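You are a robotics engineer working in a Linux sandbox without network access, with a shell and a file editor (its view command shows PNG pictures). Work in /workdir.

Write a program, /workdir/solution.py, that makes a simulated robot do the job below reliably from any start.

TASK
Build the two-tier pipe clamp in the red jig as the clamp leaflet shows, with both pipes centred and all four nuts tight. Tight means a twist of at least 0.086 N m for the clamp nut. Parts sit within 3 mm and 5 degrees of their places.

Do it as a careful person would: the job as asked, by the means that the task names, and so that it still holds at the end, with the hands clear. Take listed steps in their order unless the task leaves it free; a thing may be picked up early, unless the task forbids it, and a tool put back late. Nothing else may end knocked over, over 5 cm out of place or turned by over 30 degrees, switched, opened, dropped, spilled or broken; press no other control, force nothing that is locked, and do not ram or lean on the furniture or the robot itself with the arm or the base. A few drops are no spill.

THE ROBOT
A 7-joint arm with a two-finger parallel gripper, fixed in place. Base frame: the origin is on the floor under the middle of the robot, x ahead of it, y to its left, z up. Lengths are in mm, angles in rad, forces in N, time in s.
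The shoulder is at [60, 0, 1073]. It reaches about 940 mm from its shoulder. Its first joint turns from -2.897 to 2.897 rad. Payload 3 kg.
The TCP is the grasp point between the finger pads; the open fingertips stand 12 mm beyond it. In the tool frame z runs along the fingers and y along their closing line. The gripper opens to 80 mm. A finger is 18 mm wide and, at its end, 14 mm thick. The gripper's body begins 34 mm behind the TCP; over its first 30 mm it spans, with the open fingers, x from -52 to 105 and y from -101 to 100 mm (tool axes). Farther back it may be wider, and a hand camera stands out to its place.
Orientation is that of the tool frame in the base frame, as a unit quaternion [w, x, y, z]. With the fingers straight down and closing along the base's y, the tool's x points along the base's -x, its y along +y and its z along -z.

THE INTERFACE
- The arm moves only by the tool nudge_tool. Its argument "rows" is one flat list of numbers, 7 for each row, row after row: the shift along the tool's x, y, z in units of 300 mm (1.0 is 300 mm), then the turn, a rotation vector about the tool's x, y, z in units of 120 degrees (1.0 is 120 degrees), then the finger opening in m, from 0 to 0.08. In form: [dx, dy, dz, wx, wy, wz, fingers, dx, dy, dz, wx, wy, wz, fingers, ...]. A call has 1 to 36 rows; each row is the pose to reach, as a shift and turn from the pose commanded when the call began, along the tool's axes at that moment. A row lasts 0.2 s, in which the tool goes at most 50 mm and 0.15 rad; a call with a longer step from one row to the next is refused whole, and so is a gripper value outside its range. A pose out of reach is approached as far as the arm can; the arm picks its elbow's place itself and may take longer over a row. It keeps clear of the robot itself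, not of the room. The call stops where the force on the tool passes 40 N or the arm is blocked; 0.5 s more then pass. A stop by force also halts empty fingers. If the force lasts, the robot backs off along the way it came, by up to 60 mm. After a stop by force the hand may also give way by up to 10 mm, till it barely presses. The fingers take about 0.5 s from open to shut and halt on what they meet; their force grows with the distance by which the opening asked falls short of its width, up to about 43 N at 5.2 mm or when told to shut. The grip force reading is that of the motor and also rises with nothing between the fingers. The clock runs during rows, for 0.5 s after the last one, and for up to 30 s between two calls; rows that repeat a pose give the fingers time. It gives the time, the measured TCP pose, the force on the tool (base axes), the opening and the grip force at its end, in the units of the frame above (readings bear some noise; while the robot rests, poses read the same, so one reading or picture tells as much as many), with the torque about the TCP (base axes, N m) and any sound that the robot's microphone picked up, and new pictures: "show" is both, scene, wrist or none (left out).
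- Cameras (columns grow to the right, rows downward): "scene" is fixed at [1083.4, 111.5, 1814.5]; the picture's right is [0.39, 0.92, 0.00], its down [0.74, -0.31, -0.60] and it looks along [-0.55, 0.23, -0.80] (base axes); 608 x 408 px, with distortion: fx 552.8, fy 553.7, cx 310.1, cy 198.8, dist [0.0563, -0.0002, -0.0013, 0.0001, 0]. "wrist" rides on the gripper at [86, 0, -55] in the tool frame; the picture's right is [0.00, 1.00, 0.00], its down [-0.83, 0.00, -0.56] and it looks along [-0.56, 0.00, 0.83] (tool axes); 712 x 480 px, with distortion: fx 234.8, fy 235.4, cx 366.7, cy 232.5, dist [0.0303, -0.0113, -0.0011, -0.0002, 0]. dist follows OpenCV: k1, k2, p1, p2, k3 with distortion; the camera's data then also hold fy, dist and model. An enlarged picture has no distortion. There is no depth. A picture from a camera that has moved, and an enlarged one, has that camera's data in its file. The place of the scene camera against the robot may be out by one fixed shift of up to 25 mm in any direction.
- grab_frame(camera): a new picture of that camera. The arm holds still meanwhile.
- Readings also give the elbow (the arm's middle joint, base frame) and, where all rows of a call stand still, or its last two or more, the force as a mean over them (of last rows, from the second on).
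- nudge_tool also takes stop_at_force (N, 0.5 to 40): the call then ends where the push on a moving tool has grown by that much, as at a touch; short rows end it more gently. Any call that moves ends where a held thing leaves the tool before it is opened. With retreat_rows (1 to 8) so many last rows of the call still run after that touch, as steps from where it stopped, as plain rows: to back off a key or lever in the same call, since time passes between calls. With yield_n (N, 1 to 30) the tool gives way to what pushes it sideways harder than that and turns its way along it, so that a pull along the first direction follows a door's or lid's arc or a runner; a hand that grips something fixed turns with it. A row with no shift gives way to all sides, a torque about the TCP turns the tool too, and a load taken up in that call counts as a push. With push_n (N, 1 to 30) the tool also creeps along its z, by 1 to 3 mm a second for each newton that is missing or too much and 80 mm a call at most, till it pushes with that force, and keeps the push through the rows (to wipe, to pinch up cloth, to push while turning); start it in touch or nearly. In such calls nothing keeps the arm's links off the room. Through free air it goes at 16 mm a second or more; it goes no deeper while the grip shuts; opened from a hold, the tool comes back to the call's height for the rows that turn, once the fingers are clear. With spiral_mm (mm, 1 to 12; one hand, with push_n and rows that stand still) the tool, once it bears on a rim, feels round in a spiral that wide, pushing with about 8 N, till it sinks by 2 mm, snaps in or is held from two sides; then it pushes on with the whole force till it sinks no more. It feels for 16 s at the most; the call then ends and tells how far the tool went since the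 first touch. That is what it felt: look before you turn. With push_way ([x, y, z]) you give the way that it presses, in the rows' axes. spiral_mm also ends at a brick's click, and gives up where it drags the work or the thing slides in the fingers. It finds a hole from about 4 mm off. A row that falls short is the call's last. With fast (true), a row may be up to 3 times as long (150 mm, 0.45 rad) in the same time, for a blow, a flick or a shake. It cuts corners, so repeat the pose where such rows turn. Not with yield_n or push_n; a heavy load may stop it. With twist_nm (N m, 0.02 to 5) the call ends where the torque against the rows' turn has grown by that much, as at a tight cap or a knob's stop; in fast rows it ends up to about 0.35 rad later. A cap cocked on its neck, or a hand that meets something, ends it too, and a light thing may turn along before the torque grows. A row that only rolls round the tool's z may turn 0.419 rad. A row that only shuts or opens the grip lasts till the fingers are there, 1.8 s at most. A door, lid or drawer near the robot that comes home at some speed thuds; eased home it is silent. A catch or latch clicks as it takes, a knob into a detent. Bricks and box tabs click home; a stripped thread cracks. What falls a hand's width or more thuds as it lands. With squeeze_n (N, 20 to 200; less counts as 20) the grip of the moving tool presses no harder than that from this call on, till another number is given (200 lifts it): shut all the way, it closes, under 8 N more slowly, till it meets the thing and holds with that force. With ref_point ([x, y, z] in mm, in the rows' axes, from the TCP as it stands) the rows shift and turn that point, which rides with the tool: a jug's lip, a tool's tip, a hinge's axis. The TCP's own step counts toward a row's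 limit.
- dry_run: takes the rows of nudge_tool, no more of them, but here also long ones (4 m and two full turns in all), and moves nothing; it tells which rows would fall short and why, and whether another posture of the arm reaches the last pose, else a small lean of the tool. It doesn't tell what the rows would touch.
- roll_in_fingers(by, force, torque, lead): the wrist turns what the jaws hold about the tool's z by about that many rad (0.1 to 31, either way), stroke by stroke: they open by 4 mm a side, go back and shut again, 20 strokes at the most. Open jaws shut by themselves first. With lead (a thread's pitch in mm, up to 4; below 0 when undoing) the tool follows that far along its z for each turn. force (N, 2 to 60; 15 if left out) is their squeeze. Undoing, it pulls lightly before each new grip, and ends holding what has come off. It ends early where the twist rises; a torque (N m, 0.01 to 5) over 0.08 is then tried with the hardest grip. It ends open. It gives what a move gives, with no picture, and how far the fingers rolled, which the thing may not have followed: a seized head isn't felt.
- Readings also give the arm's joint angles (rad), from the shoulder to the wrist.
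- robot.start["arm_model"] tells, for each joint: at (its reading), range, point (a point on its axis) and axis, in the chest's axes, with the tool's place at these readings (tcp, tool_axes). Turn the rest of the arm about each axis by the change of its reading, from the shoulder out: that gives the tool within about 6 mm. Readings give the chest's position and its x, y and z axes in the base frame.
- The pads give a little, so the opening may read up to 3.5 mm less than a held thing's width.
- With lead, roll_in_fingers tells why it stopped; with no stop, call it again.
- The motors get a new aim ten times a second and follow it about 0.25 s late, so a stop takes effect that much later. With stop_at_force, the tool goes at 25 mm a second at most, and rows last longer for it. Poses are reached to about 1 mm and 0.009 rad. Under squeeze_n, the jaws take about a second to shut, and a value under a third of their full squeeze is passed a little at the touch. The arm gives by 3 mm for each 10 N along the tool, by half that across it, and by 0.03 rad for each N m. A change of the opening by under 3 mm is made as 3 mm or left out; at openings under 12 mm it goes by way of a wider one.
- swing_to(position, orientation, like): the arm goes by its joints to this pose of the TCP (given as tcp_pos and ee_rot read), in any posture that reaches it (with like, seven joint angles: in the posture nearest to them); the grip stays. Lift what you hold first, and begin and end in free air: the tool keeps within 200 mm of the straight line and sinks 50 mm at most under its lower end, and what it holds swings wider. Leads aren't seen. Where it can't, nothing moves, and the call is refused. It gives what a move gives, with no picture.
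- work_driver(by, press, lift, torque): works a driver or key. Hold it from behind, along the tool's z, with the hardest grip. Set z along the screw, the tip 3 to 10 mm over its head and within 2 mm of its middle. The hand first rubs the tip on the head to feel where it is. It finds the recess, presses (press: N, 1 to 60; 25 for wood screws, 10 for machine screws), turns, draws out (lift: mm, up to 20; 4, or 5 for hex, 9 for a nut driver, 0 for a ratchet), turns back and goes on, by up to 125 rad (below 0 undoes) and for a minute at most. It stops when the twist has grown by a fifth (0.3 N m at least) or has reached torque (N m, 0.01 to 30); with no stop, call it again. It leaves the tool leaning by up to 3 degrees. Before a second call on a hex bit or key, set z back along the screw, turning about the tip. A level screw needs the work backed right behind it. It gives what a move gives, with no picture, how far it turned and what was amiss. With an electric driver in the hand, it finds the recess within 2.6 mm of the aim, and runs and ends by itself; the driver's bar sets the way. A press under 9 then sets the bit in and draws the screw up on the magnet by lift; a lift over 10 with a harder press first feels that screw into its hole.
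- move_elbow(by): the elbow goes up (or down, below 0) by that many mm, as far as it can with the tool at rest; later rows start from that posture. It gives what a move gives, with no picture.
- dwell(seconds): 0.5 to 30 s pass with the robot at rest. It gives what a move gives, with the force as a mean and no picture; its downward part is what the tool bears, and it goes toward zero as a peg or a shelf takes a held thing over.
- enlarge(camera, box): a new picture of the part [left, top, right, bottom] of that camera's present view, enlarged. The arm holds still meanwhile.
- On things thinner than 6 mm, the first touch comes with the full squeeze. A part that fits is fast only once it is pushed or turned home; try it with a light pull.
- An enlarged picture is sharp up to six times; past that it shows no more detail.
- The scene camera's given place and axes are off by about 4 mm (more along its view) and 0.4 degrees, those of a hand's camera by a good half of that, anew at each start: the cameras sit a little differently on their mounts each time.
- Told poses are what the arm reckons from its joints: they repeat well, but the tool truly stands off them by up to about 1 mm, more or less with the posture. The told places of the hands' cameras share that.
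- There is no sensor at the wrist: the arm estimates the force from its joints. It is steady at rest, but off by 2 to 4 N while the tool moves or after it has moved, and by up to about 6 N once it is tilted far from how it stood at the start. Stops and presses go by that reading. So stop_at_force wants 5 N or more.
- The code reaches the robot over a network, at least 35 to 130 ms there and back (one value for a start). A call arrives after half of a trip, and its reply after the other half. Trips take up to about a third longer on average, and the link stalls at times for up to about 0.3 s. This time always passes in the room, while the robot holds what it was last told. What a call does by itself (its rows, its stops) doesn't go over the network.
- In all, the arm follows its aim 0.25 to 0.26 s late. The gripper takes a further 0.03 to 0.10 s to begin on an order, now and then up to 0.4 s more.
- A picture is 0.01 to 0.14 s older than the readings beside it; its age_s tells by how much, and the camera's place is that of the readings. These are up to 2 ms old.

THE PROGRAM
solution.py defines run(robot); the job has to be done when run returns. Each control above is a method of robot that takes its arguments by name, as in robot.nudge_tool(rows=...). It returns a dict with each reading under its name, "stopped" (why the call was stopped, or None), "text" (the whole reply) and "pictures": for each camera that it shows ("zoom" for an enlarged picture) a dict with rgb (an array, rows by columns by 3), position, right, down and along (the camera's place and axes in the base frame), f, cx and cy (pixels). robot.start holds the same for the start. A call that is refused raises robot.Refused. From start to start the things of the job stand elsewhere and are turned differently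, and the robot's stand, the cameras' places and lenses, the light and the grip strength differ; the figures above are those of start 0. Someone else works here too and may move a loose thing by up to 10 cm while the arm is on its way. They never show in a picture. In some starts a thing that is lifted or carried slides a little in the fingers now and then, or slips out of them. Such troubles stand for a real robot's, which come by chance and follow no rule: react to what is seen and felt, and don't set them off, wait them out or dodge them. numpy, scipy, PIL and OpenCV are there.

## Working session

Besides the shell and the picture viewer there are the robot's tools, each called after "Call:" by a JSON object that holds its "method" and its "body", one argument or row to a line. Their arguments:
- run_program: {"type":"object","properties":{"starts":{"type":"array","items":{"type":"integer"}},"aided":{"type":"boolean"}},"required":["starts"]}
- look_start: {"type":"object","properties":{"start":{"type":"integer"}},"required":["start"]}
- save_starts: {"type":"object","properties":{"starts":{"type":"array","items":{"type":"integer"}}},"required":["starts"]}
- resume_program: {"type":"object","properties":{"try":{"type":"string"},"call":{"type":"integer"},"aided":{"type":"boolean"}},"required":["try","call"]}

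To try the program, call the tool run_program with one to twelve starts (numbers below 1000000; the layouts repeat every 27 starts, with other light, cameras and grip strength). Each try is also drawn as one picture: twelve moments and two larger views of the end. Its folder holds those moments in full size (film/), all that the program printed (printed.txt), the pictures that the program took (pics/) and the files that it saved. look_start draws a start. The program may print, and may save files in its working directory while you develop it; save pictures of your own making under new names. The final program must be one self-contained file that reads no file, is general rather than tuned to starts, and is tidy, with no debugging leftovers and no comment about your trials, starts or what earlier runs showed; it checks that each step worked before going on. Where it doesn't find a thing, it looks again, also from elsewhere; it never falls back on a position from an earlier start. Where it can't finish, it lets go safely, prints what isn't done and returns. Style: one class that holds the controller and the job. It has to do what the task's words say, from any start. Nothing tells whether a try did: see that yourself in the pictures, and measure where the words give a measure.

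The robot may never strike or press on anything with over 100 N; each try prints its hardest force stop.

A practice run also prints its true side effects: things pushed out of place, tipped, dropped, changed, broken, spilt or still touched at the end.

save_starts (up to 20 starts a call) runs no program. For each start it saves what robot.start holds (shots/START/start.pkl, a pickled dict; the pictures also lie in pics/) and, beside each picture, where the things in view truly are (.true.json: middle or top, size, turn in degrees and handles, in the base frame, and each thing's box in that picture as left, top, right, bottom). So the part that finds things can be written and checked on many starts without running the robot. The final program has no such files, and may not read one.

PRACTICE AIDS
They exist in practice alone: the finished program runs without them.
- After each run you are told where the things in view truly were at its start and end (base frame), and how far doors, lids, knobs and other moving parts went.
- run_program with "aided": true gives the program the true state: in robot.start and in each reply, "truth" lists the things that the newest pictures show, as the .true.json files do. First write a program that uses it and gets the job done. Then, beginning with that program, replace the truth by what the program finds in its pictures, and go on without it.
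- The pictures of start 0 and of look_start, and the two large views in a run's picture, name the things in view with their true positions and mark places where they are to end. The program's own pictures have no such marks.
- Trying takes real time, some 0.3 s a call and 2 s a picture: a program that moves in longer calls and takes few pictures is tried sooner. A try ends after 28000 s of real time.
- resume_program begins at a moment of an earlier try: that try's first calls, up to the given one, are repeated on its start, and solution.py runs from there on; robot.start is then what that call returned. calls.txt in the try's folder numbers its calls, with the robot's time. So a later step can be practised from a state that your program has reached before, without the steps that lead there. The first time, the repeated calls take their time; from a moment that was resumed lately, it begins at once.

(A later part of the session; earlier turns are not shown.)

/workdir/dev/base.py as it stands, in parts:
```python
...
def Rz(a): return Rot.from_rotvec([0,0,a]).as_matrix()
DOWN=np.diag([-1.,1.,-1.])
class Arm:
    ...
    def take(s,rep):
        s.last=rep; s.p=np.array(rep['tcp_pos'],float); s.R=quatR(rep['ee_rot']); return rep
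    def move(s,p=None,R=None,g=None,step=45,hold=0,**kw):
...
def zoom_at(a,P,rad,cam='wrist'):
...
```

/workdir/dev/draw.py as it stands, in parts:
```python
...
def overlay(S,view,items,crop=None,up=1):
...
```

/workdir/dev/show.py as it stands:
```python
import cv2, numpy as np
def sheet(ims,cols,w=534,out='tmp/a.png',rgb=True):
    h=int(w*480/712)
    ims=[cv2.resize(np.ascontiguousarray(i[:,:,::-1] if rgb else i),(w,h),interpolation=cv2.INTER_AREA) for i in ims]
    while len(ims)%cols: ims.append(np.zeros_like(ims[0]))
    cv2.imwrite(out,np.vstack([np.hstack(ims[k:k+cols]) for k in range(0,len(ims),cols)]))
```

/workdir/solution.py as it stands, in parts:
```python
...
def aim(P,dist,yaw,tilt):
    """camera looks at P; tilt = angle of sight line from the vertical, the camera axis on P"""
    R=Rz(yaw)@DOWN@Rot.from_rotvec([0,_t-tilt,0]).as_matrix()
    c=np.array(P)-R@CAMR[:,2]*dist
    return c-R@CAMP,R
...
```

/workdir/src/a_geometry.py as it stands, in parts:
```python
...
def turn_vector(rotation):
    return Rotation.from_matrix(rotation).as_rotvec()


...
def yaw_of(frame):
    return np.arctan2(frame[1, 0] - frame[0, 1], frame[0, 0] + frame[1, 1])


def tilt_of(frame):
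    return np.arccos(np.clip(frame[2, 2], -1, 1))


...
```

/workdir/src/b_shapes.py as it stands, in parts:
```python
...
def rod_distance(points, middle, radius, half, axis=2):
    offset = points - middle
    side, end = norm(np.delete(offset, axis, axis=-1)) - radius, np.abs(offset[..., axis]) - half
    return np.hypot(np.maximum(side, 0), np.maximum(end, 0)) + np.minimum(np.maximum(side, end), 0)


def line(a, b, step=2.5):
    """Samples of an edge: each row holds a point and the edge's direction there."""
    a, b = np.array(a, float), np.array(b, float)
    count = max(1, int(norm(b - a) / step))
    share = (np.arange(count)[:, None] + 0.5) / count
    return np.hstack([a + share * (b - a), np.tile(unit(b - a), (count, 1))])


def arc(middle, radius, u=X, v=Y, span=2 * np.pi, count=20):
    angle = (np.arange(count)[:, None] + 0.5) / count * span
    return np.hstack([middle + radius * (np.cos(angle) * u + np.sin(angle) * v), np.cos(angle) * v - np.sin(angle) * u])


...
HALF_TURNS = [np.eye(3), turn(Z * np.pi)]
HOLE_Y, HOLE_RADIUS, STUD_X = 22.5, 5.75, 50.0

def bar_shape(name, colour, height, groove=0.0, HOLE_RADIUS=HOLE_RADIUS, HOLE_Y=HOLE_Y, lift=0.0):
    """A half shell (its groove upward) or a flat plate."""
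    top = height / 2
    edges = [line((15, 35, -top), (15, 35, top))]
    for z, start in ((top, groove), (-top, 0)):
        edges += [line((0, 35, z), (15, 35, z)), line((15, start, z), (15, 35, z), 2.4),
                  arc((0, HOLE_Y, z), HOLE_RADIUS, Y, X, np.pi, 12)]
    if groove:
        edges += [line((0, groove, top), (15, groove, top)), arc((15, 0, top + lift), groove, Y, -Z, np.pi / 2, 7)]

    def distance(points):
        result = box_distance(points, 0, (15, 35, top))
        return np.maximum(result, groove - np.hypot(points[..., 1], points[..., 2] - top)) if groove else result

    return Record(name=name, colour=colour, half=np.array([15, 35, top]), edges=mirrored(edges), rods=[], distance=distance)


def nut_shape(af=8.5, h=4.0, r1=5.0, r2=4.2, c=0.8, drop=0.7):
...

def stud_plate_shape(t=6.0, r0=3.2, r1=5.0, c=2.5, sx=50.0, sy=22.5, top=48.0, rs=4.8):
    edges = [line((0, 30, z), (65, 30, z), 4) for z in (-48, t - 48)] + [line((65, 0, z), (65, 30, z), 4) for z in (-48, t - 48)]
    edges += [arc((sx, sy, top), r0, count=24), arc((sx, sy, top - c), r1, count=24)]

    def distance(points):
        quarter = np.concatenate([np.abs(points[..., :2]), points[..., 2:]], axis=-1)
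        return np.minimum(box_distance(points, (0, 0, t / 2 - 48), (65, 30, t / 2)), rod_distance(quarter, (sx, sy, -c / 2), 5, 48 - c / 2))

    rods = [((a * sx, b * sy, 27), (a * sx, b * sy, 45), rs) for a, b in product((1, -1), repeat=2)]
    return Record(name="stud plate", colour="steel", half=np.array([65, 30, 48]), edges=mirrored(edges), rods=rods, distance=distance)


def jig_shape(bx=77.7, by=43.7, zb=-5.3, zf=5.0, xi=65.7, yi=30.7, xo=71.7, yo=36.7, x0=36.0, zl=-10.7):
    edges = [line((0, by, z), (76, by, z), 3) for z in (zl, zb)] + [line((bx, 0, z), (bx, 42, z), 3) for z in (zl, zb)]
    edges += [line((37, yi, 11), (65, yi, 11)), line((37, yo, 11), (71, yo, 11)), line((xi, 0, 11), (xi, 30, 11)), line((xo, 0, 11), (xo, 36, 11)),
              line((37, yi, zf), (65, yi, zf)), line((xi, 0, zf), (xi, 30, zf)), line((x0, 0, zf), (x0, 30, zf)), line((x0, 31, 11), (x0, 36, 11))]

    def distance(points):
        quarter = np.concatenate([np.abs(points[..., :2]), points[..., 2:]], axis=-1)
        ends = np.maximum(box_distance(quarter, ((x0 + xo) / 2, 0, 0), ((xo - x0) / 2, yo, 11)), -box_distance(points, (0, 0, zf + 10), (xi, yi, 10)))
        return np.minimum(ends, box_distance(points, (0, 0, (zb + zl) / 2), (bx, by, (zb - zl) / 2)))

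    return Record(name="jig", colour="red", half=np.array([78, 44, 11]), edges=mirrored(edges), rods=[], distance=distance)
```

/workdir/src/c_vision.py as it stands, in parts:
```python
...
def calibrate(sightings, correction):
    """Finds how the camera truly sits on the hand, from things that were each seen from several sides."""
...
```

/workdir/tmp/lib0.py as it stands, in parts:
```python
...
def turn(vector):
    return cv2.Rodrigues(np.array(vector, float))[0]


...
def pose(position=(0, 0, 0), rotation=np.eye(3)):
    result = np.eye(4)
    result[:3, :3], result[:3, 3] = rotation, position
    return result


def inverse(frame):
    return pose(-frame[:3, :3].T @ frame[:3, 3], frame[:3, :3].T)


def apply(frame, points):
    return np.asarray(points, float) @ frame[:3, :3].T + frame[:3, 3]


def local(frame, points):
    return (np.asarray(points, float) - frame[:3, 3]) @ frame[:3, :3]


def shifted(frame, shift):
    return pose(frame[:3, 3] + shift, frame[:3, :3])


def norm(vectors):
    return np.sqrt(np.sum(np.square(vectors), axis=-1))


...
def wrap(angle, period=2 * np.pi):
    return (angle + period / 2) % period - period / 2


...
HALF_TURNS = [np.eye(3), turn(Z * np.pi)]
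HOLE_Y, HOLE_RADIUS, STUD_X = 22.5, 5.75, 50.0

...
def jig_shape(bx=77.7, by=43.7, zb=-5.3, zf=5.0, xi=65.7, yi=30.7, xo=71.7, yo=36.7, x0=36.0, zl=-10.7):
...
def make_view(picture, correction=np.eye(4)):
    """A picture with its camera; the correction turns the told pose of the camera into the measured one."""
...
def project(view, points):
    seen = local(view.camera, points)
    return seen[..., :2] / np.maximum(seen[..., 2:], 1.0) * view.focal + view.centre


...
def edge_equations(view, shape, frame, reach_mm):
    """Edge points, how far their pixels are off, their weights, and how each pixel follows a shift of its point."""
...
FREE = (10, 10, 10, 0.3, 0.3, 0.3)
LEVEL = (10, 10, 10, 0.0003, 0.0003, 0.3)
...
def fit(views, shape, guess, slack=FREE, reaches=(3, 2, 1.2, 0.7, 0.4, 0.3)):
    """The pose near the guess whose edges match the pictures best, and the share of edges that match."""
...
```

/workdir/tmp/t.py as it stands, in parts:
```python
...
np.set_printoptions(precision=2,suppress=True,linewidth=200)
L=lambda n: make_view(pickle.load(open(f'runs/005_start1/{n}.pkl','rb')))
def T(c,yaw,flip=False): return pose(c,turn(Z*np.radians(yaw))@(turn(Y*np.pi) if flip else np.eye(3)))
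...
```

View /workdir/tmp/a.png

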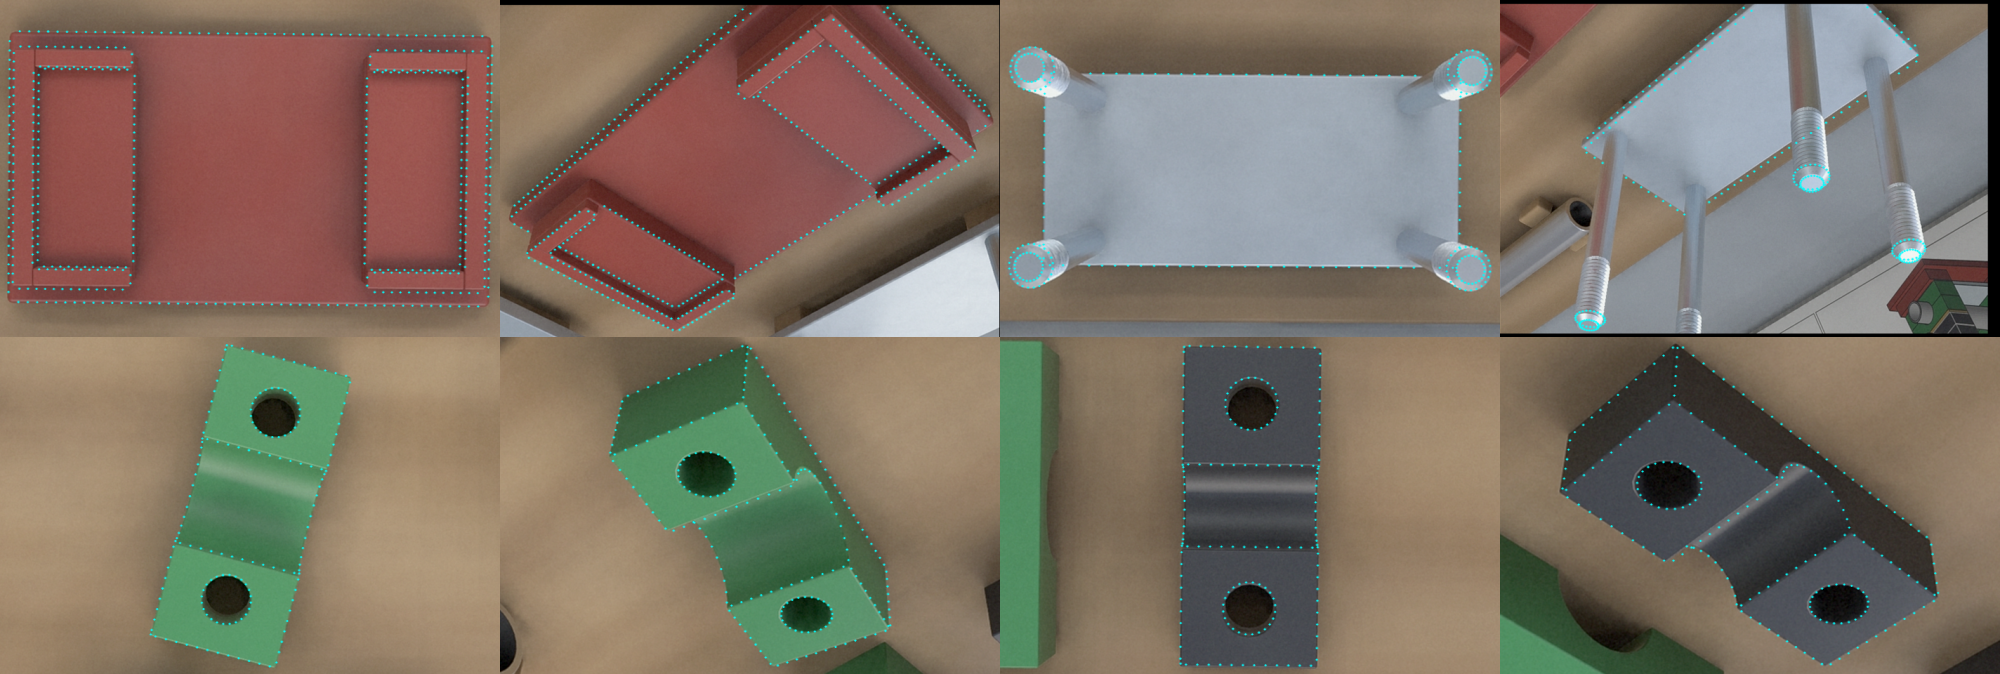

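```bash
cd /workdir; cat > dev/fitgeo.py <<'E'
import sys; sys.path[:0]=['dev','tmp']
import lib0 as S; from lib0 import *
import pickle, time, inspect; from show import sheet; from draw import overlay
np.set_printoptions(precision=2,suppress=True,linewidth=200)
def fitgeo(build,par,obs,free):
    """obs: list of [view,frame]; per-view pose, shared parameters"""
    par=dict(par)
    for it,rm in enumerate((1.5,1,0.7,0.5,0.4,0.4)):
        sh=build(**par); A=[];b=[]
        D=[]
        for k in free:
            e=build(**{**par,k:par[k]+1e-3}).edges
            if len(e)!=len(sh.edges): e=2*sh.edges-build(**{**par,k:par[k]-1e-3}).edges
            D.append((e[:,:3]-sh.edges[:,:3])/1e-3)
        D=np.array(D); H=np.eye(len(free))*1.0; g=np.zeros(len(free)); qs=[]
        for o in obs:
            o[1],q=fit([o[0]],sh,o[1],reaches=(3,2,1.2,.7,.4) if it==0 else (1,.6,.4)); qs.append(q)
            p,off,sure,sl,reach=edge_equations(o[0],sh,o[1],rm)
            lp=local(o[1],p); d=norm(lp[:,None]-sh.edges[None,:,:3]); i=d.argmin(1); ok=d.min(1)<1e-3
            Jp=np.einsum('knj,nj->nk',D[:,i],sl@o[1][:3,:3])*ok[:,None]
            J=np.hstack([sl,np.cross(p-o[1][:3,3],sl)]); w=np.sqrt(sure/(1+(off/(0.6*reach))**2)**2)
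            J=J*w[:,None];Jp=Jp*w[:,None];r=off*w
            Pm=lambda M: M-J@np.linalg.lstsq(J,M,rcond=None)[0]
            Jp=Pm(Jp);r=Pm(r); H+=Jp.T@Jp; g+=Jp.T@r
        st=np.linalg.solve(H,g)
        for k,s in zip(free,st): par[k]+=s
    print({k:round(float(par[k]),2) for k in free},np.array(qs)); return par
defaults=lambda f:{k:v.default for k,v in inspect.signature(f).parameters.items()}
def T(c,yaw,flip=False): return pose(c,turn(Z*np.radians(yaw))@(turn(Y*np.pi) if flip else np.eye(3)))
if __name__=='__main__':
    L=lambda n: make_view(pickle.load(open(f'runs/005_start1/{n}.pkl','rb')))
    O=lambda n,f:[[L(n+'0'),f],[L(n+'1'),f]]
    obs=O('jig',T([574,37,760],-51))
    for s in (0,3,10):
        d=pickle.load(open(f'runs/006_start{s}/data.pkl','rb')); j=d['things'][0]
        obs+=[[make_view(p),T(j['centre'],j['yaw'])] for p in d['cal']]
    for o in obs: o[1]=fit([o[0]],jig_shape(),o[1],reaches=(6,5,4,3))[0]
    p=defaults(jig_shape); fitgeo(jig_shape,p,obs,[k for k in p if k!='bx'])
    p=defaults(stud_plate_shape); fitgeo(stud_plate_shape,p,O('stud',T([660,105,807],-51)),['t','r0','r1','c','sx','sy','top'])
    b=defaults(bar_shape)
    fitgeo(bar_shape,{**b,'height':20,'groove':12.5},O('gl',T([398,100,759],-66))+O('gu',T([486,139,759],-51,1)),['height','groove','HOLE_RADIUS','HOLE_Y','lift'])
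    fitgeo(bar_shape,{**b,'height':16,'groove':9},O('bl',T([448,186,757],-51))+O('bu',T([568,204,757],-51,1)),['height','groove','HOLE_RADIUS','HOLE_Y','lift'])
    fitgeo(bar_shape,{**b,'height':4},O('gold',T([573,-138,759],-51)),['height','HOLE_RADIUS','HOLE_Y'])
    fitgeo(bar_shape,{**b,'height':7},O('silver',T([651,-75,760.5],-51)),['height','HOLE_RADIUS','HOLE_Y'])
E
python3 dev/fitgeo.py
cat dev/base.py > solution.py; cat >> solution.py <<'E'
def run(robot):
    a=Arm(robot)
    t=robot.start['truth']
    jig=np.array(t[0]['centre']); out={'things':t,'cal':[],'log':[]}
    az=np.arctan2(jig[1],jig[0]-60)
    gu=np.array([x for x in t if 'green' in x['name'] and x['tilt']==180][-1]['centre'])
    sp=np.array(t[1]['centre'])
    for k,(dy,h,pitch) in enumerate(((-1.4,170,0),(0.1,170,0),(1.6,170,0),(3.1,170,0),(3.1,260,0.4),(1.6,150,0.5),(0.1,260,0.3),(-1.4,150,0.5))):
        R=Rz(az+dy)@DOWN@Rot.from_rotvec([0,pitch,0]).as_matrix()
        r=a.move(jig+[0,0,h],R)
        ps=[zoom_at(a,jig,75)]
        seq=[a.p-jig-[0,0,h]]
        for i in range(2):
            a.take(robot.dwell(seconds=0.5)); seq.append(a.p-jig-[0,0,h])
        ps+=[zoom_at(a,jig,75)]
        out['cal'].append(ps); out['log'].append((seq,Rot.from_matrix(R.T@a.R).as_rotvec(),a.last['joint angles'],a.last['wrist_force']))
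    a.move(jig+[0,0,170],Rz(az)@DOWN,hold=2); small=[]
    for d in ([0,0,0],[0,0,0],[.3,0,0],[.3,0,0],[.3,0,0],[-.5,0,0],[-.5,0,0],[0,.5,0],[0,.5,0],[0,-1,0],[0,0,10],[0,0,10],[0,0,20],[0,0,-40]):
        p=a.p; R=a.R
        a.take(robot.nudge_tool(rows=[d[0]/300,d[1]/300,d[2]/300,0,0,0,0.08]*2))
        small.append((d,R.T@(a.p-p),Rot.from_matrix(R.T@a.R).as_rotvec()*1000,a.last['wrist_force']))
    out['small']=small
    pickle.dump(out,open('data.pkl','wb'))
E
```

```text
{'by': 43.57, 'zb': -3.78, 'zf': 6.72, 'xi': 65.72, 'yi': 30.63, 'xo': 71.89, 'yo': 36.0, 'x0': 36.15, 'zl': -10.48} [0.8  0.79 0.87 0.85 0.83 0.85 0.83 0.81 0.82 0.83 0.81 0.75 0.86 0.85]
{'t': 4.36, 'r0': 3.4, 'r1': 4.92, 'c': 1.58, 'sx': 50.06, 'sy': 22.52, 'top': 48.02} [0.85 0.84]
{'height': 19.76, 'groove': 12.92, 'HOLE_RADIUS': 5.65, 'HOLE_Y': 22.61, 'lift': -0.03} [0.95 0.92 0.97 0.91]
{'height': 15.71, 'groove': 9.5, 'HOLE_RADIUS': 5.69, 'HOLE_Y': 22.67, 'lift': 0.15} [0.84 0.89 0.88 0.89]
{'height': 3.38, 'HOLE_RADIUS': 5.72, 'HOLE_Y': 22.58} [0.79 0.92]
{'height': 6.43, 'HOLE_RADIUS': 5.65, 'HOLE_Y': 22.53} [0.97 0.96]
```

Call:
{"method": "run_program", "body": {
  "starts": [2],
  "aided": true
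}}

```text
start 2: the program ran to its end; ended at 57 s after 55 calls; force stops 0; side effects: none; picture: runs/007_start2/film.png
truly, at the start (base frame, mm): red clamp jig middle [376.0, 487.0, 760.0], turned -1.0 degrees; stud plate middle [378.0, 597.0, 807.0], turned -1.0 degrees; green half shell middle [240.0, 379.0, 759.0], turned -1.0 degrees; green half shell middle [180.0, 380.0, 759.0], turned -1.0 degrees; thick steel pipe middle [375.0, 372.0, 761.0], turned -91.0 degrees; green half shell middle [120.0, 381.0, 759.0], turned -1.0 degrees; green half shell middle [241.0, 484.0, 759.0], turned -1.0 degrees; gold spacer plate middle [510.0, 375.0, 759.0], turned -1.0 degrees; gold spacer plate middle [570.0, 375.0, 759.0], turned -1.0 degrees; black half shell middle [181.0, 485.0, 757.0], turned -1.0 degrees; black half shell middle [123.0, 546.0, 757.0], turned -155.0 degrees; thin steel pipe middle [568.0, 595.0, 758.0], turned 89.0 degrees; black half shell middle [243.0, 589.0, 757.0], turned -1.0 degrees; black half shell middle [183.0, 590.0, 757.0], turned -1.0 degrees; silver cover plate middle [511.0, 475.0, 760.0], turned -1.0 degrees; silver cover plate middle [571.0, 475.0, 760.0], turned -1.0 degrees
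truly, at the end (base frame, mm): red clamp jig middle [376.0, 487.0, 760.0], turned -1.0 degrees; stud plate middle [378.0, 597.0, 807.0], turned -1.0 degrees; green half shell middle [240.0, 379.0, 759.0], turned -1.0 degrees; green half shell middle [180.0, 380.0, 759.0], turned -1.0 degrees; thick steel pipe middle [375.0, 372.0, 761.0], turned -91.0 degrees; green half shell middle [120.0, 381.0, 759.0], turned -1.0 degrees; green half shell middle [241.0, 484.0, 759.0], turned -1.0 degrees; gold spacer plate middle [510.0, 375.0, 759.0], turned -1.0 degrees; gold spacer plate middle [570.0, 375.0, 759.0], turned -1.0 degrees; black half shell middle [181.0, 485.0, 757.0], turned -1.0 degrees; black half shell middle [123.0, 546.0, 757.0], turned -155.0 degrees; thin steel pipe middle [568.0, 595.0, 758.0], turned 89.0 degrees; black half shell middle [243.0, 589.0, 757.0], turned -1.0 degrees; black half shell middle [183.0, 590.0, 757.0], turned -1.0 degrees; silver cover plate middle [511.0, 475.0, 760.0], turned -1.0 degrees; silver cover plate middle [571.0, 475.0, 760.0], turned -1.0 degrees
```

```bash
cd /workdir; cat > tmp/t.py <<'E'
import sys; sys.path[:0]=['dev','tmp']
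from fitgeo import *
d=pickle.load(open('runs/007_start2/data.pkl','rb'))
for l in d['log']: print(np.array(l[0]).ravel(),l[1]*1000,l[2],l[3])
for s in d['small']: print(*s)
J=jig_shape(**{'by': 43.57, 'zb': -3.78, 'zf': 6.72, 'xi': 65.72, 'yi': 30.63, 'xo': 71.89, 'yo': 36.0, 'x0': 36.15, 'zl': -10.48})
j=d['things'][0]
for k in (0,1):
  for sel in (range(8),range(4),range(4,8)):
    t=Record(shape=J,frame=T(j['centre'],j['yaw']),views=[make_view(d['cal'][i][k]) for i in sel])
    C=calibrate([t],np.eye(4)); print(k,C[:3,3],np.degrees(turn_vector(C[:3,:3])),t.frame[:3,3],np.degrees([yaw_of(t.frame),tilt_of(t.frame)]))
    if len(sel)==8:
      for v in t.views:
        f,q=fit([v],J,t.frame); print('   ',f[:3,3]-t.frame[:3,3],np.degrees(turn_vector(f[:3,:3]@t.frame[:3,:3].T)),round(q,2))
E
python3 tmp/t.py
```

```text
[ 0.  -0.2 -0.3  0.  -0.3 -0.3  0.  -0.3 -0.3] [ 3.92 -0.8  -4.11] [0.606, 0.3, 0.401, 2.089, -0.166, 0.784, 1.51] [0.9, -1.1, 0.9]
[-0.7  0.7  0.3 -0.6  0.6  0.2 -0.6  0.6  0.2] [ 3.79 -2.37  4.09] [0.412, 0.332, 0.606, 2.087, -0.269, 0.792, 0.089] [0.7, -1.6, 0.5]
[ 0.8 -0.2  0.1  0.6 -0.1  0.4  0.6 -0.2  0.3] [-1.62 -5.78 -1.59] [0.185, 0.408, 0.843, 2.075, -0.408, 0.829, -1.328] [0.6, -1.2, 0.1]
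[-0.2 -0.2  0.  -0.4 -0.1 -0.1 -0.4 -0.1 -0.1] [-1.83  3.55  0.4 ] [-0.04, 0.571, 1.107, 2.059, -0.66, 0.915, -2.662] [1.3, -0.3, -0.2]
[ 0.5  0.2 -0.3  0.4  0.6 -0.3  0.4  0.6 -0.4] [-1.57 -2.07 -0.45] [-0.489, 0.286, 1.482, 2.295, -0.627, 0.487, -2.655] [0.2, -1.0, 1.0]
[-0.6 -0.3 -0.1 -0.6 -0.4 -0.1 -0.6 -0.4 -0.2] [-1.16  0.06 -5.66] [0.405, 0.48, 0.771, 2.016, -0.97, 1.098, -0.859] [-0.2, -1.9, 1.9]
[-0.1 -0.1  0.3  0.1  0.1  0.3  0.1  0.1  0.4] [-0.68  0.97  3.86] [0.377, 0.412, 0.728, 1.717, -0.269, 1.426, 0.093] [0.8, -1.4, -0.7]
[-0.1  0.1  0.4  0.   0.2  0.5  0.   0.2  0.6] [-3.06 -2.03 -0.25] [0.34, 0.45, 0.572, 1.997, 0.304, 0.923, 1.087] [1.5, 1.2, 0.4]
[0, 0, 0] [0. 0. 0.] [-0.   -0.01  1.76] [0.0, -0.6, -0.2]
[0, 0, 0] [0. 0. 0.] [0. 0. 0.] [0.2, -0.6, -0.2]
[0.3, 0, 0] [0. 0. 0.] [0. 0. 0.] [0.1, -0.6, -0.2]
[0.3, 0, 0] [ 1.02  0.29 -0.  ] [0. 0. 0.] [0.1, -0.2, -0.4]
[0.3, 0, 0] [-0.08  0.05  0.  ] [0. 0. 0.] [0.0, -0.2, -0.3]
[-0.5, 0, 0] [-0.   0.  -0.1] [0. 0. 0.] [0.0, -0.1, -0.5]
[-0.5, 0, 0] [-0.75 -0.23  0.1 ] [0. 0. 0.] [-0.5, -0.9, -0.5]
[0, 0.5, 0] [-0.05 -0.08 -0.1 ] [0. 0. 0.] [-0.5, -0.9, -0.4]
[0, 0.5, 0] [-0.24  1.11  0.11] [0. 0. 0.] [-0.5, -1.7, -0.2]
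[0, -1, 0] [ 0.24 -1.11 -0.11] [0. 0. 0.] [-0.5, -1.2, -0.2]
[0, 0, 10] [-0.06  0.   10.1 ] [0. 0. 0.] [1.2, -0.5, 1.5]
[0, 0, 10] [ 0.03 -0.05  9.7 ] [0. 0. 0.] [0.8, -1.0, 0.9]
[0, 0, 20] [ 0.05  0.25 20.6 ] [0. 0. 0.] [0.7, -0.9, 1.1]
[0, 0, -40] [  0.08  -0.03 -40.4 ] [0. 0. 0.] [0.7, -0.5, 0.4]
0 [ 0.35 -0.18 -2.07] [ 0.1   0.07 -0.41] [376.87 487.63 760.64] [-0.69  0.18]
    [-0.37  0.    0.16] [0.12 0.08 0.01] 0.84
    [ 0.04  0.12 -0.4 ] [-0.01 -0.12 -0.09] 0.8
    [ 0.16 -0.32  0.57] [ 0.53 -0.18 -0.05] 0.82
    [-0.04 -0.43 -0.42] [ 0.05  0.12 -0.03] 0.83
    [-0.04  0.15 -0.26] [ 0.46 -0.39 -0.02] 0.79
    [ 0.04 -0.02  0.07] [ 0.03  0.04 -0.02] 0.79
    [-0.01  0.14  0.35] [-0.09  0.22  0.03] 0.82
    [0.04 0.   0.13] [0.06 0.01 0.01] 0.81
0 [ 0.41 -1.4  -0.78] [ 0.07 -0.06 -0.02] [376.9  487.49 758.73] [-1.11  0.08]
0 [ 0.69 -0.4  -3.05] [ 0.02  0.   -0.29] [376.86 487.68 761.76] [-0.82  0.27]
1 [ 0.6  -0.11 -1.95] [ 0.12  0.03 -0.43] [376.86 487.64 760.57] [-0.69  0.17]
    [-0.18  0.01  0.12] [0.15 0.12 0.01] 0.84
    [ 0.    0.21 -0.42] [ 0.   -0.16 -0.09] 0.8
    [ 0.14 -0.34  0.44] [ 0.56 -0.22 -0.1 ] 0.82
    [-0.11 -0.55 -0.43] [ 0.15  0.14 -0.03] 0.83
    [ 0.02  0.04 -0.18] [ 0.41 -0.43  0.02] 0.79
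    [0.01 0.03 0.06] [ 0.09 -0.04 -0.02] 0.8
    [0.03 0.02 0.24] [-0.05  0.17  0.  ] 0.82
    [-0.03  0.01  0.12] [0.06 0.01 0.02] 0.81
1 [ 0.46 -1.58 -0.4 ] [ 0.07 -0.06 -0.02] [376.84 487.5  758.34] [-1.11  0.13]
1 [ 1.27 -0.27 -2.48] [ 0.07 -0.1  -0.17] [376.84 487.67 761.18] [-0.96  0.26]
```

```bash
cd /workdir; python3 - <<'E'
import re
s=open('src/b_shapes.py').read()
s=s.replace("def jig_shape(bx=77.7, by=43.7, zb=-5.3, zf=5.0, xi=65.7, yi=30.7, xo=71.7, yo=36.7, x0=36.0, zl=-10.7)","def jig_shape(bx=77.7, by=43.6, zb=-3.8, zf=6.8, xi=65.7, yi=30.65, xo=71.9, yo=36.0, x0=36.1, zl=-10.5)")
s=s.replace("t=6.0, r0=3.2, r1=5.0, c=2.5","t=4.6, r0=3.4, r1=4.9, c=1.6")
s=s.replace("HOLE_Y, HOLE_RADIUS, STUD_X = 22.5, 5.75, 50.0","HOLE_Y, HOLE_RADIUS, STUD_X = 22.5, 5.65, 50.0")
s=s.replace("line((15, 35, -top), (15, 35, top))","line((14.85, 34.85, -top), (14.85, 34.85, top))").replace("line((0, 35, z), (15, 35, z)), line((15, start, z), (15, 35, z), 2.4)","line((0, 34.85, z), (15, 34.85, z)), line((14.85, start, z), (14.85, 35, z), 2.4)").replace("for z, start in ((top, groove), (-top, 0)):","for z, start in ((top - 0.15, groove), (0.15 - top, 0)):")
s+='''def pipe_shape(name, radius, wall=2.0):
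    """A pipe along x."""
    edges = [arc((end, 0, 0), r, Y, Z, count=30) for end in (85, -85) for r in (radius, radius - wall)]
    return Record(name=name, colour="steel", half=np.array([85, radius, radius]), edges=np.vstack(edges),
                  rods=[((-84, 0, 0), (84, 0, 0), radius)], distance=lambda points: rod_distance(points, 0, radius, 85, 0))


'''
open('src/b_shapes.py','w').write(s)
E
cat > dev/exp.py <<'E'
import pickle
DOWN=np.diag([-1.,1,-1])
np.set_printoptions(precision=2,suppress=True,linewidth=200)
LOG=open('log.txt','w')
def log(*a): print(*a,file=LOG,flush=True)
def fmt(f): return f"{f[:3,3]} r{np.degrees(turn_vector(f[:3,:3]))}"
class E:
    def __init__(s,robot):
        s.r=robot; s.take(robot.start); s.gap=80; s.aim=s.tool; s.C=np.eye(4); s.n=0
        t=np.arctan2(.5609,.828)
        s.mount=pose((84.6,0,-53.7),np.array([[0,1,0],[-np.cos(t),0,-np.sin(t)],[-np.sin(t),0,np.cos(t)]]).T)
    def take(s,r):
        s.last=r; q=r['ee_rot']; s.tool=pose(r['tcp_pos'],Rotation.from_quat([*q[1:],q[0]]).as_matrix()); return r
    def move(s,T=None,gap=None,step=45,hold=1,**kw):
        T=s.aim if T is None else T
        if gap is not None: s.gap=gap
        D=inverse(s.aim)@T; d=D[:3,3]; w=turn_vector(D[:3,:3])
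        n=int(max(1,np.ceil(norm(d)/step),np.ceil(norm(w)/.14))); rows=[]
        for i in list(range(1,n+1))+[n]*hold: rows+=[*(d*i/n/300),*(w*i/n/np.radians(120)),s.gap/1000]
        r=s.take(s.r.nudge_tool(rows=[float(x) for x in rows],**kw)); s.aim=T
        if r['stopped'] or 'push_n' in kw: s.aim=s.tool; log('  STOP',r['text'].replace('\n',' | ')[:330])
        log('  mv',T[:3,3],'err',s.tool[:3,3]-T[:3,3],1000*turn_vector(s.tool[:3,:3]@T[:3,:3].T),r['wrist_force'],r['finger_gap'],r['grip_force'],r.get('sound',''))
        return r
    def look(s,pts,name=None):
        v=Record(camera=s.tool@s.mount,focal=np.array([234.8,235.4]),centre=np.array([366.7,232.5]))
        px=np.clip(project(v,pts),0,(712,480)); lo,hi=px.min(0),px.max(0); k=min(1,max(1/6,*((hi-lo)/(712,480)))); sz=k*np.array([712,480])
        o=np.clip((lo+hi-sz)/2,0,(712,480)-sz)
        p=s.r.enlarge(camera='wrist',box=[int(x) for x in (*o,*(o+sz))])['pictures']['zoom']
        s.pic=p
        return make_view(p,s.C)
    def see(s,shape,T,slack=FREE,m=6,tag=''):
        v=s.look(apply(T,np.array(list(product((1,-1),repeat=3)))*(shape.half+m)))
        F,q=fit([v],shape,T,slack); log('see',s.n,shape.name,tag,fmt(F),'d',F[:3,3]-T[:3,3],round(q,2))
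        pickle.dump(dict(pic=s.pic,C=s.C,frame=F,name=shape.name,tool=s.tool,gap=s.last['finger_gap'],tag=tag),open(f'v{s.n:03d}.pkl','wb')); s.n+=1
        return F
    def tooldown(s,p,yaw): return pose(p,turn(Z*yaw)@DOWN)
def TT(x): return pose(x['centre'],turn(Z*np.radians(x['yaw']))@(turn(X*np.pi) if x['tilt']==180 else np.eye(3)))
JIG,STUD,NUT=jig_shape(),stud_plate_shape(),nut_shape()
GREEN,BLACK,GOLD,SILVER=bar_shape('green','',20,12.9),bar_shape('black','',16,9.45),bar_shape('gold','',4),bar_shape('silver','',7)
THICK,THIN=pipe_shape('thick',12.5),pipe_shape('thin',9)
E
cat > dev/exp1.py <<'E'
def run(robot):
    e=E(robot); t=robot.start['truth']; jig=TT(t[0]); yaw=yaw_of(jig); c=jig[:3,3]; az=np.arctan2(c[1],c[0]-60)
    th=Record(shape=JIG,frame=jig,views=[])
    for dy,o in ((-1.4,(0,0,170)),(0.1,(0,0,170)),(1.6,(0,0,170)),(3.1,(0,0,170)),(1.6,(60,-40,260)),(0.1,(-80,-60,250))):
        e.move(e.tooldown(c+o,az+dy),hold=3); th.views.append(e.look(apply(jig,np.array(list(product((1,-1),repeat=3)))*(JIG.half+6))))
    e.C=calibrate([th],np.eye(4)); jig=th.frame; log('cal',fmt(e.C),fmt(jig))
    e.move(e.tooldown(c+(0,0,150),yaw),gap=0)
    jig=e.see(JIG,jig,LEVEL)
    e.move(e.tooldown(c+(0,-30,20),yaw)); e.move(shifted(e.aim,-18*Z),step=1,stop_at_force=6)
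    log('touch',e.tool[2,3]-12-jig[2,3])
    e.move(e.tooldown(c+(0,-30,150),yaw),gap=80)
    def pick(shape,T,G,opening,lift):
        e.move(pose((*(T@G)[:2,3],910),(T@G)[:3,:3]),gap=80,hold=2); T=e.see(shape,T,LEVEL,tag='lying')
        e.move(shifted(T@G,15*Z),gap=opening); e.move(T@G,step=4,stop_at_force=8); e.move(gap=0,hold=2)
        g=e.tool; e.move(pose((*e.aim[:2,3],lift),e.aim[:3,:3]),hold=2)
        H=inverse(e.tool)@e.see(shape,e.tool@inverse(g)@T,tag='held'); log('held',fmt(H@G)); return H
    G=pose((-8,0,-40),DOWN); H=pick(STUD,TT(t[1]),G,78,810)
    jig=pose(jig[:3,3],turn(Z*yaw_of(jig))); seat=shifted(jig,55*Z)
    e.move(shifted(seat,35*Z)@inverse(H),hold=3); H=inverse(e.tool)@e.see(STUD,e.tool@H,tag='held'); e.see(JIG,jig,LEVEL)
    e.move(shifted(seat,8*Z)@inverse(H),hold=3); e.see(STUD,e.tool@H,tag='held'); e.see(JIG,jig,LEVEL)
    e.move(shifted(e.aim,-12*Z),step=1,stop_at_force=8); log('seat',(e.tool@H)[:3,3]-seat[:3,3])
    if (e.tool@H)[2,3]-seat[2,3]>1.5:
        e.move(hold=4,push_n=8,spiral_mm=3); log('seat',(e.tool@H)[:3,3]-seat[:3,3])
    e.move(gap=78); e.move(pose((*e.aim[:2,3],930),e.aim[:3,:3]),hold=2); S=e.see(STUD,seat,LEVEL,tag='seated')
    top=-43
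    for shape,ids,flip in ((GREEN,(2,3),0),(THICK,(4,),0),(GREEN,(5,6),1),(GOLD,(7,8),0),(BLACK,(9,10),0),(THIN,(11,),0),(BLACK,(12,13),1),(SILVER,(14,15),0)):
        h=shape.half[2]
        for i,sx in zip(ids,(-50,50)):
            F=turn(X*np.pi*flip); T=TT(t[i])
            if shape.rods:
                T=pose(T[:3,3],turn(Z*yaw)); G=pose((-8,0,4),DOWN); seat=S@pose((0,0,top-0.5)); op=2*h+20
            else:
                if abs(wrap(np.arctan2(T[1,0],T[0,0])-yaw))>1.6: T=T@pose(rotation=turn(Z*np.pi))
                G=pose(rotation=F)@pose((0,0,max(h,6)),DOWN); seat=S@pose((sx,0,top+h),F); op=80
            H=pick(shape,T,G,op,905)
            if shape.rods: H=pose(H[:3,3],DOWN)
            hov=pose((*seat[:2,3],S[2,3]+48+h+14),seat[:3,:3])
            e.move(shifted(hov,10*Z)@inverse(H)); e.move(hov@inverse(H),hold=2)
            if sx<0: e.see(shape,e.tool@H,tag='held'); e.see(STUD,S,LEVEL,tag='hover')
            rel=seat@inverse(H); rel[2,3]=rel[2,3]-1 if shape.rods else max(rel[2,3]-1,S[2,3]+48-30)
            e.move(rel,step=5,stop_at_force=12); log('release',(e.tool@H)[:3,3]-seat[:3,3])
            e.move(gap=op); e.move(pose((*e.aim[:2,3],915),e.aim[:3,:3]),gap=op,hold=2); e.see(shape,seat,tag='seated')
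        if not shape.rods: top+=2*h
    log('C',e.C.tolist()); log('S',S.tolist())
    r=e.move(e.tooldown((640,430,880),yaw),show='wrist'); log([x for x in r['truth'] if 'nut' in x['name']])
E
cat src/a_*.py src/b_*.py src/c_*.py > tmp/lib0.py; cat tmp/lib0.py dev/exp.py dev/exp1.py > solution.py
```

```text
(no output)
```

Call:
{"method": "run_program", "body": {
  "starts": [2],
  "aided": true
}}

```text
start 2: the program ran to its end; ended at 296 s after 234 calls; force stops 2, the hardest at 99 N; side effects: none; picture: runs/008_start2/film.png
truly, at the start (base frame, mm): red clamp jig middle [376.0, 487.0, 760.0], turned -1.0 degrees; stud plate middle [378.0, 597.0, 807.0], turned -1.0 degrees; green half shell middle [240.0, 379.0, 759.0], turned -1.0 degrees; green half shell middle [180.0, 380.0, 759.0], turned -1.0 degrees; thick steel pipe middle [375.0, 372.0, 761.0], turned -91.0 degrees; green half shell middle [120.0, 381.0, 759.0], turned -1.0 degrees; green half shell middle [241.0, 484.0, 759.0], turned -1.0 degrees; gold spacer plate middle [510.0, 375.0, 759.0], turned -1.0 degrees; gold spacer plate middle [570.0, 375.0, 759.0], turned -1.0 degrees; black half shell middle [181.0, 485.0, 757.0], turned -1.0 degrees; black half shell middle [123.0, 546.0, 757.0], turned -155.0 degrees; thin steel pipe middle [568.0, 595.0, 758.0], turned 89.0 degrees; black half shell middle [243.0, 589.0, 757.0], turned -1.0 degrees; black half shell middle [183.0, 590.0, 757.0], turned -1.0 degrees; silver cover plate middle [511.0, 475.0, 760.0], turned -1.0 degrees; silver cover plate middle [571.0, 475.0, 760.0], turned -1.0 degrees
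truly, at the end (base frame, mm): red clamp jig middle [376.0, 487.0, 760.0], turned -1.0 degrees; stud plate middle [513.0, 656.0, 787.0], turned -4.0 degrees; green half shell middle [562.0, 635.0, 785.0], turned -4.0 degrees; thick steel pipe middle [305.0, 557.0, 761.0], turned -88.0 degrees; black half shell middle [176.0, 471.0, 757.0], turned -153.0 degrees; thin steel pipe middle [568.0, 595.0, 758.0], turned 89.0 degrees; black half shell middle [427.0, 485.0, 779.0], turned -1.0 degrees; silver cover plate middle [327.0, 488.0, 775.0], turned 0.0 degrees; silver cover plate middle [427.0, 485.0, 791.0], turned -1.0 degrees; clamp nut middle [710.0, 595.0, 744.0], turned -100.0 degrees; clamp nut middle [703.0, 376.0, 744.0], turned -40.0 degrees; clamp nut middle [711.0, 338.0, 744.0], turned -2.0 degrees; clamp nut middle [607.0, 627.0, 753.0], turned 2.0 degrees; white counting rod middle [813.0, 426.0, 749.0], turned 1.0 degrees; green counting rod middle [854.0, 365.0, 749.0], turned -4.0 degrees; purple counting rod middle [842.0, 546.0, 749.0], turned 2.0 degrees
```

```bash
cd /workdir; head -42 runs/008_start2/log.txt | cut -c1-400
```

```text
  mv [376. 487. 930.] err [-0.6  0.2 -0.2] [-3.92  0.8   4.11] [1.3, -1.5, 1.0] 79.9 0.1 
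  mv [376. 487. 930.] err [-0.6  0.1  0.2] [-1.04  1.71  0.37] [0.9, -0.7, 0.9] 79.9 0.1 
  mv [376. 487. 930.] err [-0.3  0.3  0.2] [0.   0.   1.59] [1.2, -1.1, 0.7] 79.9 0.1 
  mv [376. 487. 930.] err [-0.7  0.1  0.3] [-4.47 -0.06 -2.18] [0.4, -1.2, 0.0] 79.9 0.1 
  mv [ 436.  447. 1020.] err [-0.4 -0.3  0.4] [ 3.31 -3.   -0.33] [-0.1, -0.3, 0.3] 79.9 0.0 
  mv [ 296.  427. 1010.] err [ 0.1  0.3 -0.2] [ 2.08 -3.41  3.12] [2.4, -0.3, 1.2] 79.9 0.0 
cal [ 0.1  -0.56 -1.28] r[ 0.2   0.05 -0.11] [376.83 487.74 759.22] r[ 0.03 -0.07 -0.99]
  mv [376. 487. 910.] err [ 0.  0. -1.] [-2.02 -1.98 -0.55] [0.5, -1.1, 1.7] 0.0 21.7 
see 0 jig  [376.7  487.41 759.18] r[ 0.03 -0.07 -0.94] d [-0.13 -0.33 -0.04] 0.81
  mv [376. 457. 780.] err [-0.3  0.1 -0.6] [-0.02 -2.    1.45] [0.6, 0.0, 1.0] 0.0 22.3 
  STOP clock: 27.9 | tcp_pos: [376.1, 456.9, 769.9] | ee_rot: [0.001, 0.008, 1.0, -0.001] | wrist_force: [0.6, -1.2, 1.8] | ft_torque: [0.14, 0.19, 0.05] | finger_gap: 0.0 | grip_force: 21.7 | joint angles: [0.372, 0.67, 0.545, 2.126, -0.698, 0.527, 1.456] | elbow: [278.9, 131.1, 1277.0] | joints allow a turn about the tool's z of: [1.
  mv [376. 457. 762.] err [ 0.1 -0.1  7.9] [-2.02 -1.98  1.45] [0.6, -1.2, 1.8] 0.0 21.7 
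touch -1.2817315628193455
  mv [376. 457. 910.] err [-0.5 -0.1 -0.2] [ 1.96 -4.02  1.45] [0.1, -0.7, 0.1] 79.9 0.0 
  mv [370.   597.14 910.  ] err [-0.4  -0.24 -0.5 ] [-0.02 -2.   -0.55] [0.9, -1.7, 0.5] 79.9 0.1 
see 1 stud plate lying [378.57 596.88 806.58] r[ 0.02  0.   -0.89] d [ 0.57 -0.12 -0.42] 0.66
  mv [370.57 597.01 781.58] err [-0.17  0.29  0.22] [-0.3  -2.01 -2.44] [0.8, -1.0, 0.5] 79.9 0.2 
  mv [370.57 597.01 766.58] err [-0.17  0.49  0.32] [-0.3  -2.01 -2.44] [0.0, -1.2, 2.0] 79.9 0.1 
  mv [370.57 597.01 766.58] err [-0.27  0.29  0.42] [-0.29 -0.01 -2.44] [-0.1, -2.0, 2.4] 59.8 28.0 
  mv [370.57 597.01 810.  ] err [-0.37  0.39 -0.5 ] [ 1.73  1.97 -2.44] [-0.1, -1.2, -5.6] 59.8 27.3 
see 2 stud plate held [378.65 596.57 848.89] r[ 0.2  -0.1  -1.03] d [ 0.11 -0.33 -0.17] 0.89
held [-0.54 -0.54  0.62] r[-0.09 -0.22  0.  ]
  mv [368.17 488.09 809.8 ] err [-0.17  0.11 -0.5 ] [1.54 2.19 0.34] [0.5, 0.1, -4.5] 59.8 27.2 
see 3 stud plate held [376.07 487.34 848.98] r[ 0.1   0.08 -0.86] d [-0.54 -0.12  0.32] 0.92
see 4 jig  [376.95 486.55 759.4 ] r[ 0.   -0.   -0.95] d [ 0.25 -0.86  0.22] 0.31
  mv [368.68 488.21 782.49] err [-0.08 -0.01 -0.59] [1.78 1.37 1.35] [1.4, -0.8, -4.9] 59.8 28.2 
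see 5 stud plate held [376.95 487.34 821.47] r[ 0.17  0.16 -0.89] d [ 0.28  0.   -0.11] 0.96
see 6 jig  [377.05 486.62 759.33] r[ 0.    0.   -0.96] d [ 0.36 -0.79  0.15] 0.44
  STOP clock: 42.2 | tcp_pos: [368.7, 488.0, 778.2] | ee_rot: [-0.002, 0.008, 1.0, 0.001] | wrist_force: [1.4, -1.1, -3.7] | ft_torque: [0.22, 0.07, -0.04] | finger_gap: 59.8 | grip_force: 27.7 | joint angles: [0.407, 0.7, 0.571, 2.051, -0.674, 0.585, 1.468] | elbow: [278.0, 142.1, 1270.0] | joints allow a turn about the tool's z of: [
  mv [368.68 488.21 770.49] err [ 0.02 -0.21  7.71] [ 3.76 -0.65  1.35] [1.4, -1.1, -3.7] 59.8 27.7 
seat [-0.   -0.35  3.71]
  STOP clock: 49.3 | tcp_pos: [369.1, 486.5, 774.3] | ee_rot: [-0.004, 0.01, 1.0, -0.003] | wrist_force: [0.9, 0.4, -3.4] | mean force: [0.81, -1.46, 3.25] | ft_torque: [0.11, 0.25, -0.11] | finger_gap: 59.8 | grip_force: 28.2 | joint angles: [0.417, 0.703, 0.559, 2.049, -0.665, 0.583, 1.463] | elbow: [277.9, 144.0, 1268.8] | joints al
  mv [368.7 488.  778.2] err [ 0.4 -1.5 -3.9] [-7.98  4.07 -3.98] [0.9, 0.4, -3.4] 59.8 28.2 
seat [ 0.56 -1.56 -0.22]
  mv [369.1 486.5 774.3] err [0.3 0.  0.1] [0. 0. 0.] [0.4, -1.0, 1.0] 77.8 0.2 
  mv [369.1 486.5 930. ] err [-0.1 -0.6  0. ] [0. 0. 0.] [1.1, -0.9, 0.3] 77.8 0.1 
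see 7 stud plate seated [377.41 486.16 814.59] r[ 0.01  0.   -0.93] d [ 0.71 -1.26  0.41] 0.69
  mv [240. 379. 910.] err [ 1.  -0.3 -0.1] [ 1.98 -2.02 -2.55] [1.0, -0.3, -0.2] 77.8 0.0 
see 8 green lying [239.83 379.07 758.27] r[ 0.   -0.   -1.04] d [-0.17  0.07 -0.73] 0.89
  mv [239.83 379.07 783.27] err [0.77 0.13 0.33] [-0.02 -2.   -1.85] [0.6, -0.6, 0.4] 77.8 0.1 
  mv [239.83 379.07 768.27] err [ 0.37 -0.27  0.13] [-0.02 -2.   -1.85] [1.7, -0.4, 1.5] 77.8 0.1 
  mv [239.83 379.07 768.27] err [ 0.47 -0.27  0.13] [ 1.98 -2.02 -1.85] [1.8, -0.3, 1.5] 69.5 27.8 
```

```bash
cd /workdir; cat > dev/showv.py <<'E'
import sys,os; sys.path[:0]=['dev','tmp']
import lib0 as S; from lib0 import *
from show import sheet; from draw import overlay
exec(open('dev/exp.py').read().replace("'log.txt'","'/dev/null'"))
SH={s.name:s for s in (JIG,STUD,NUT,GREEN,BLACK,GOLD,SILVER,THICK,THIN)}
ims=[]
for n in sys.argv[2:]:
    d=pickle.load(open(f'{sys.argv[1]}/v{int(n):03d}.pkl','rb')); im=overlay(S,make_view(d['pic'],d['C']),[(SH[d['name']],d['frame'])])
    cv2.putText(im,f"{n} {d['tag']}",(5,25),0,.8,(255,255,0),2); ims.append(im)
sheet(ims,min(3,len(ims)),560)
E
python3 dev/showv.py runs/008_start2 1 2 3 4 5 7
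```

```text
(no output)
```

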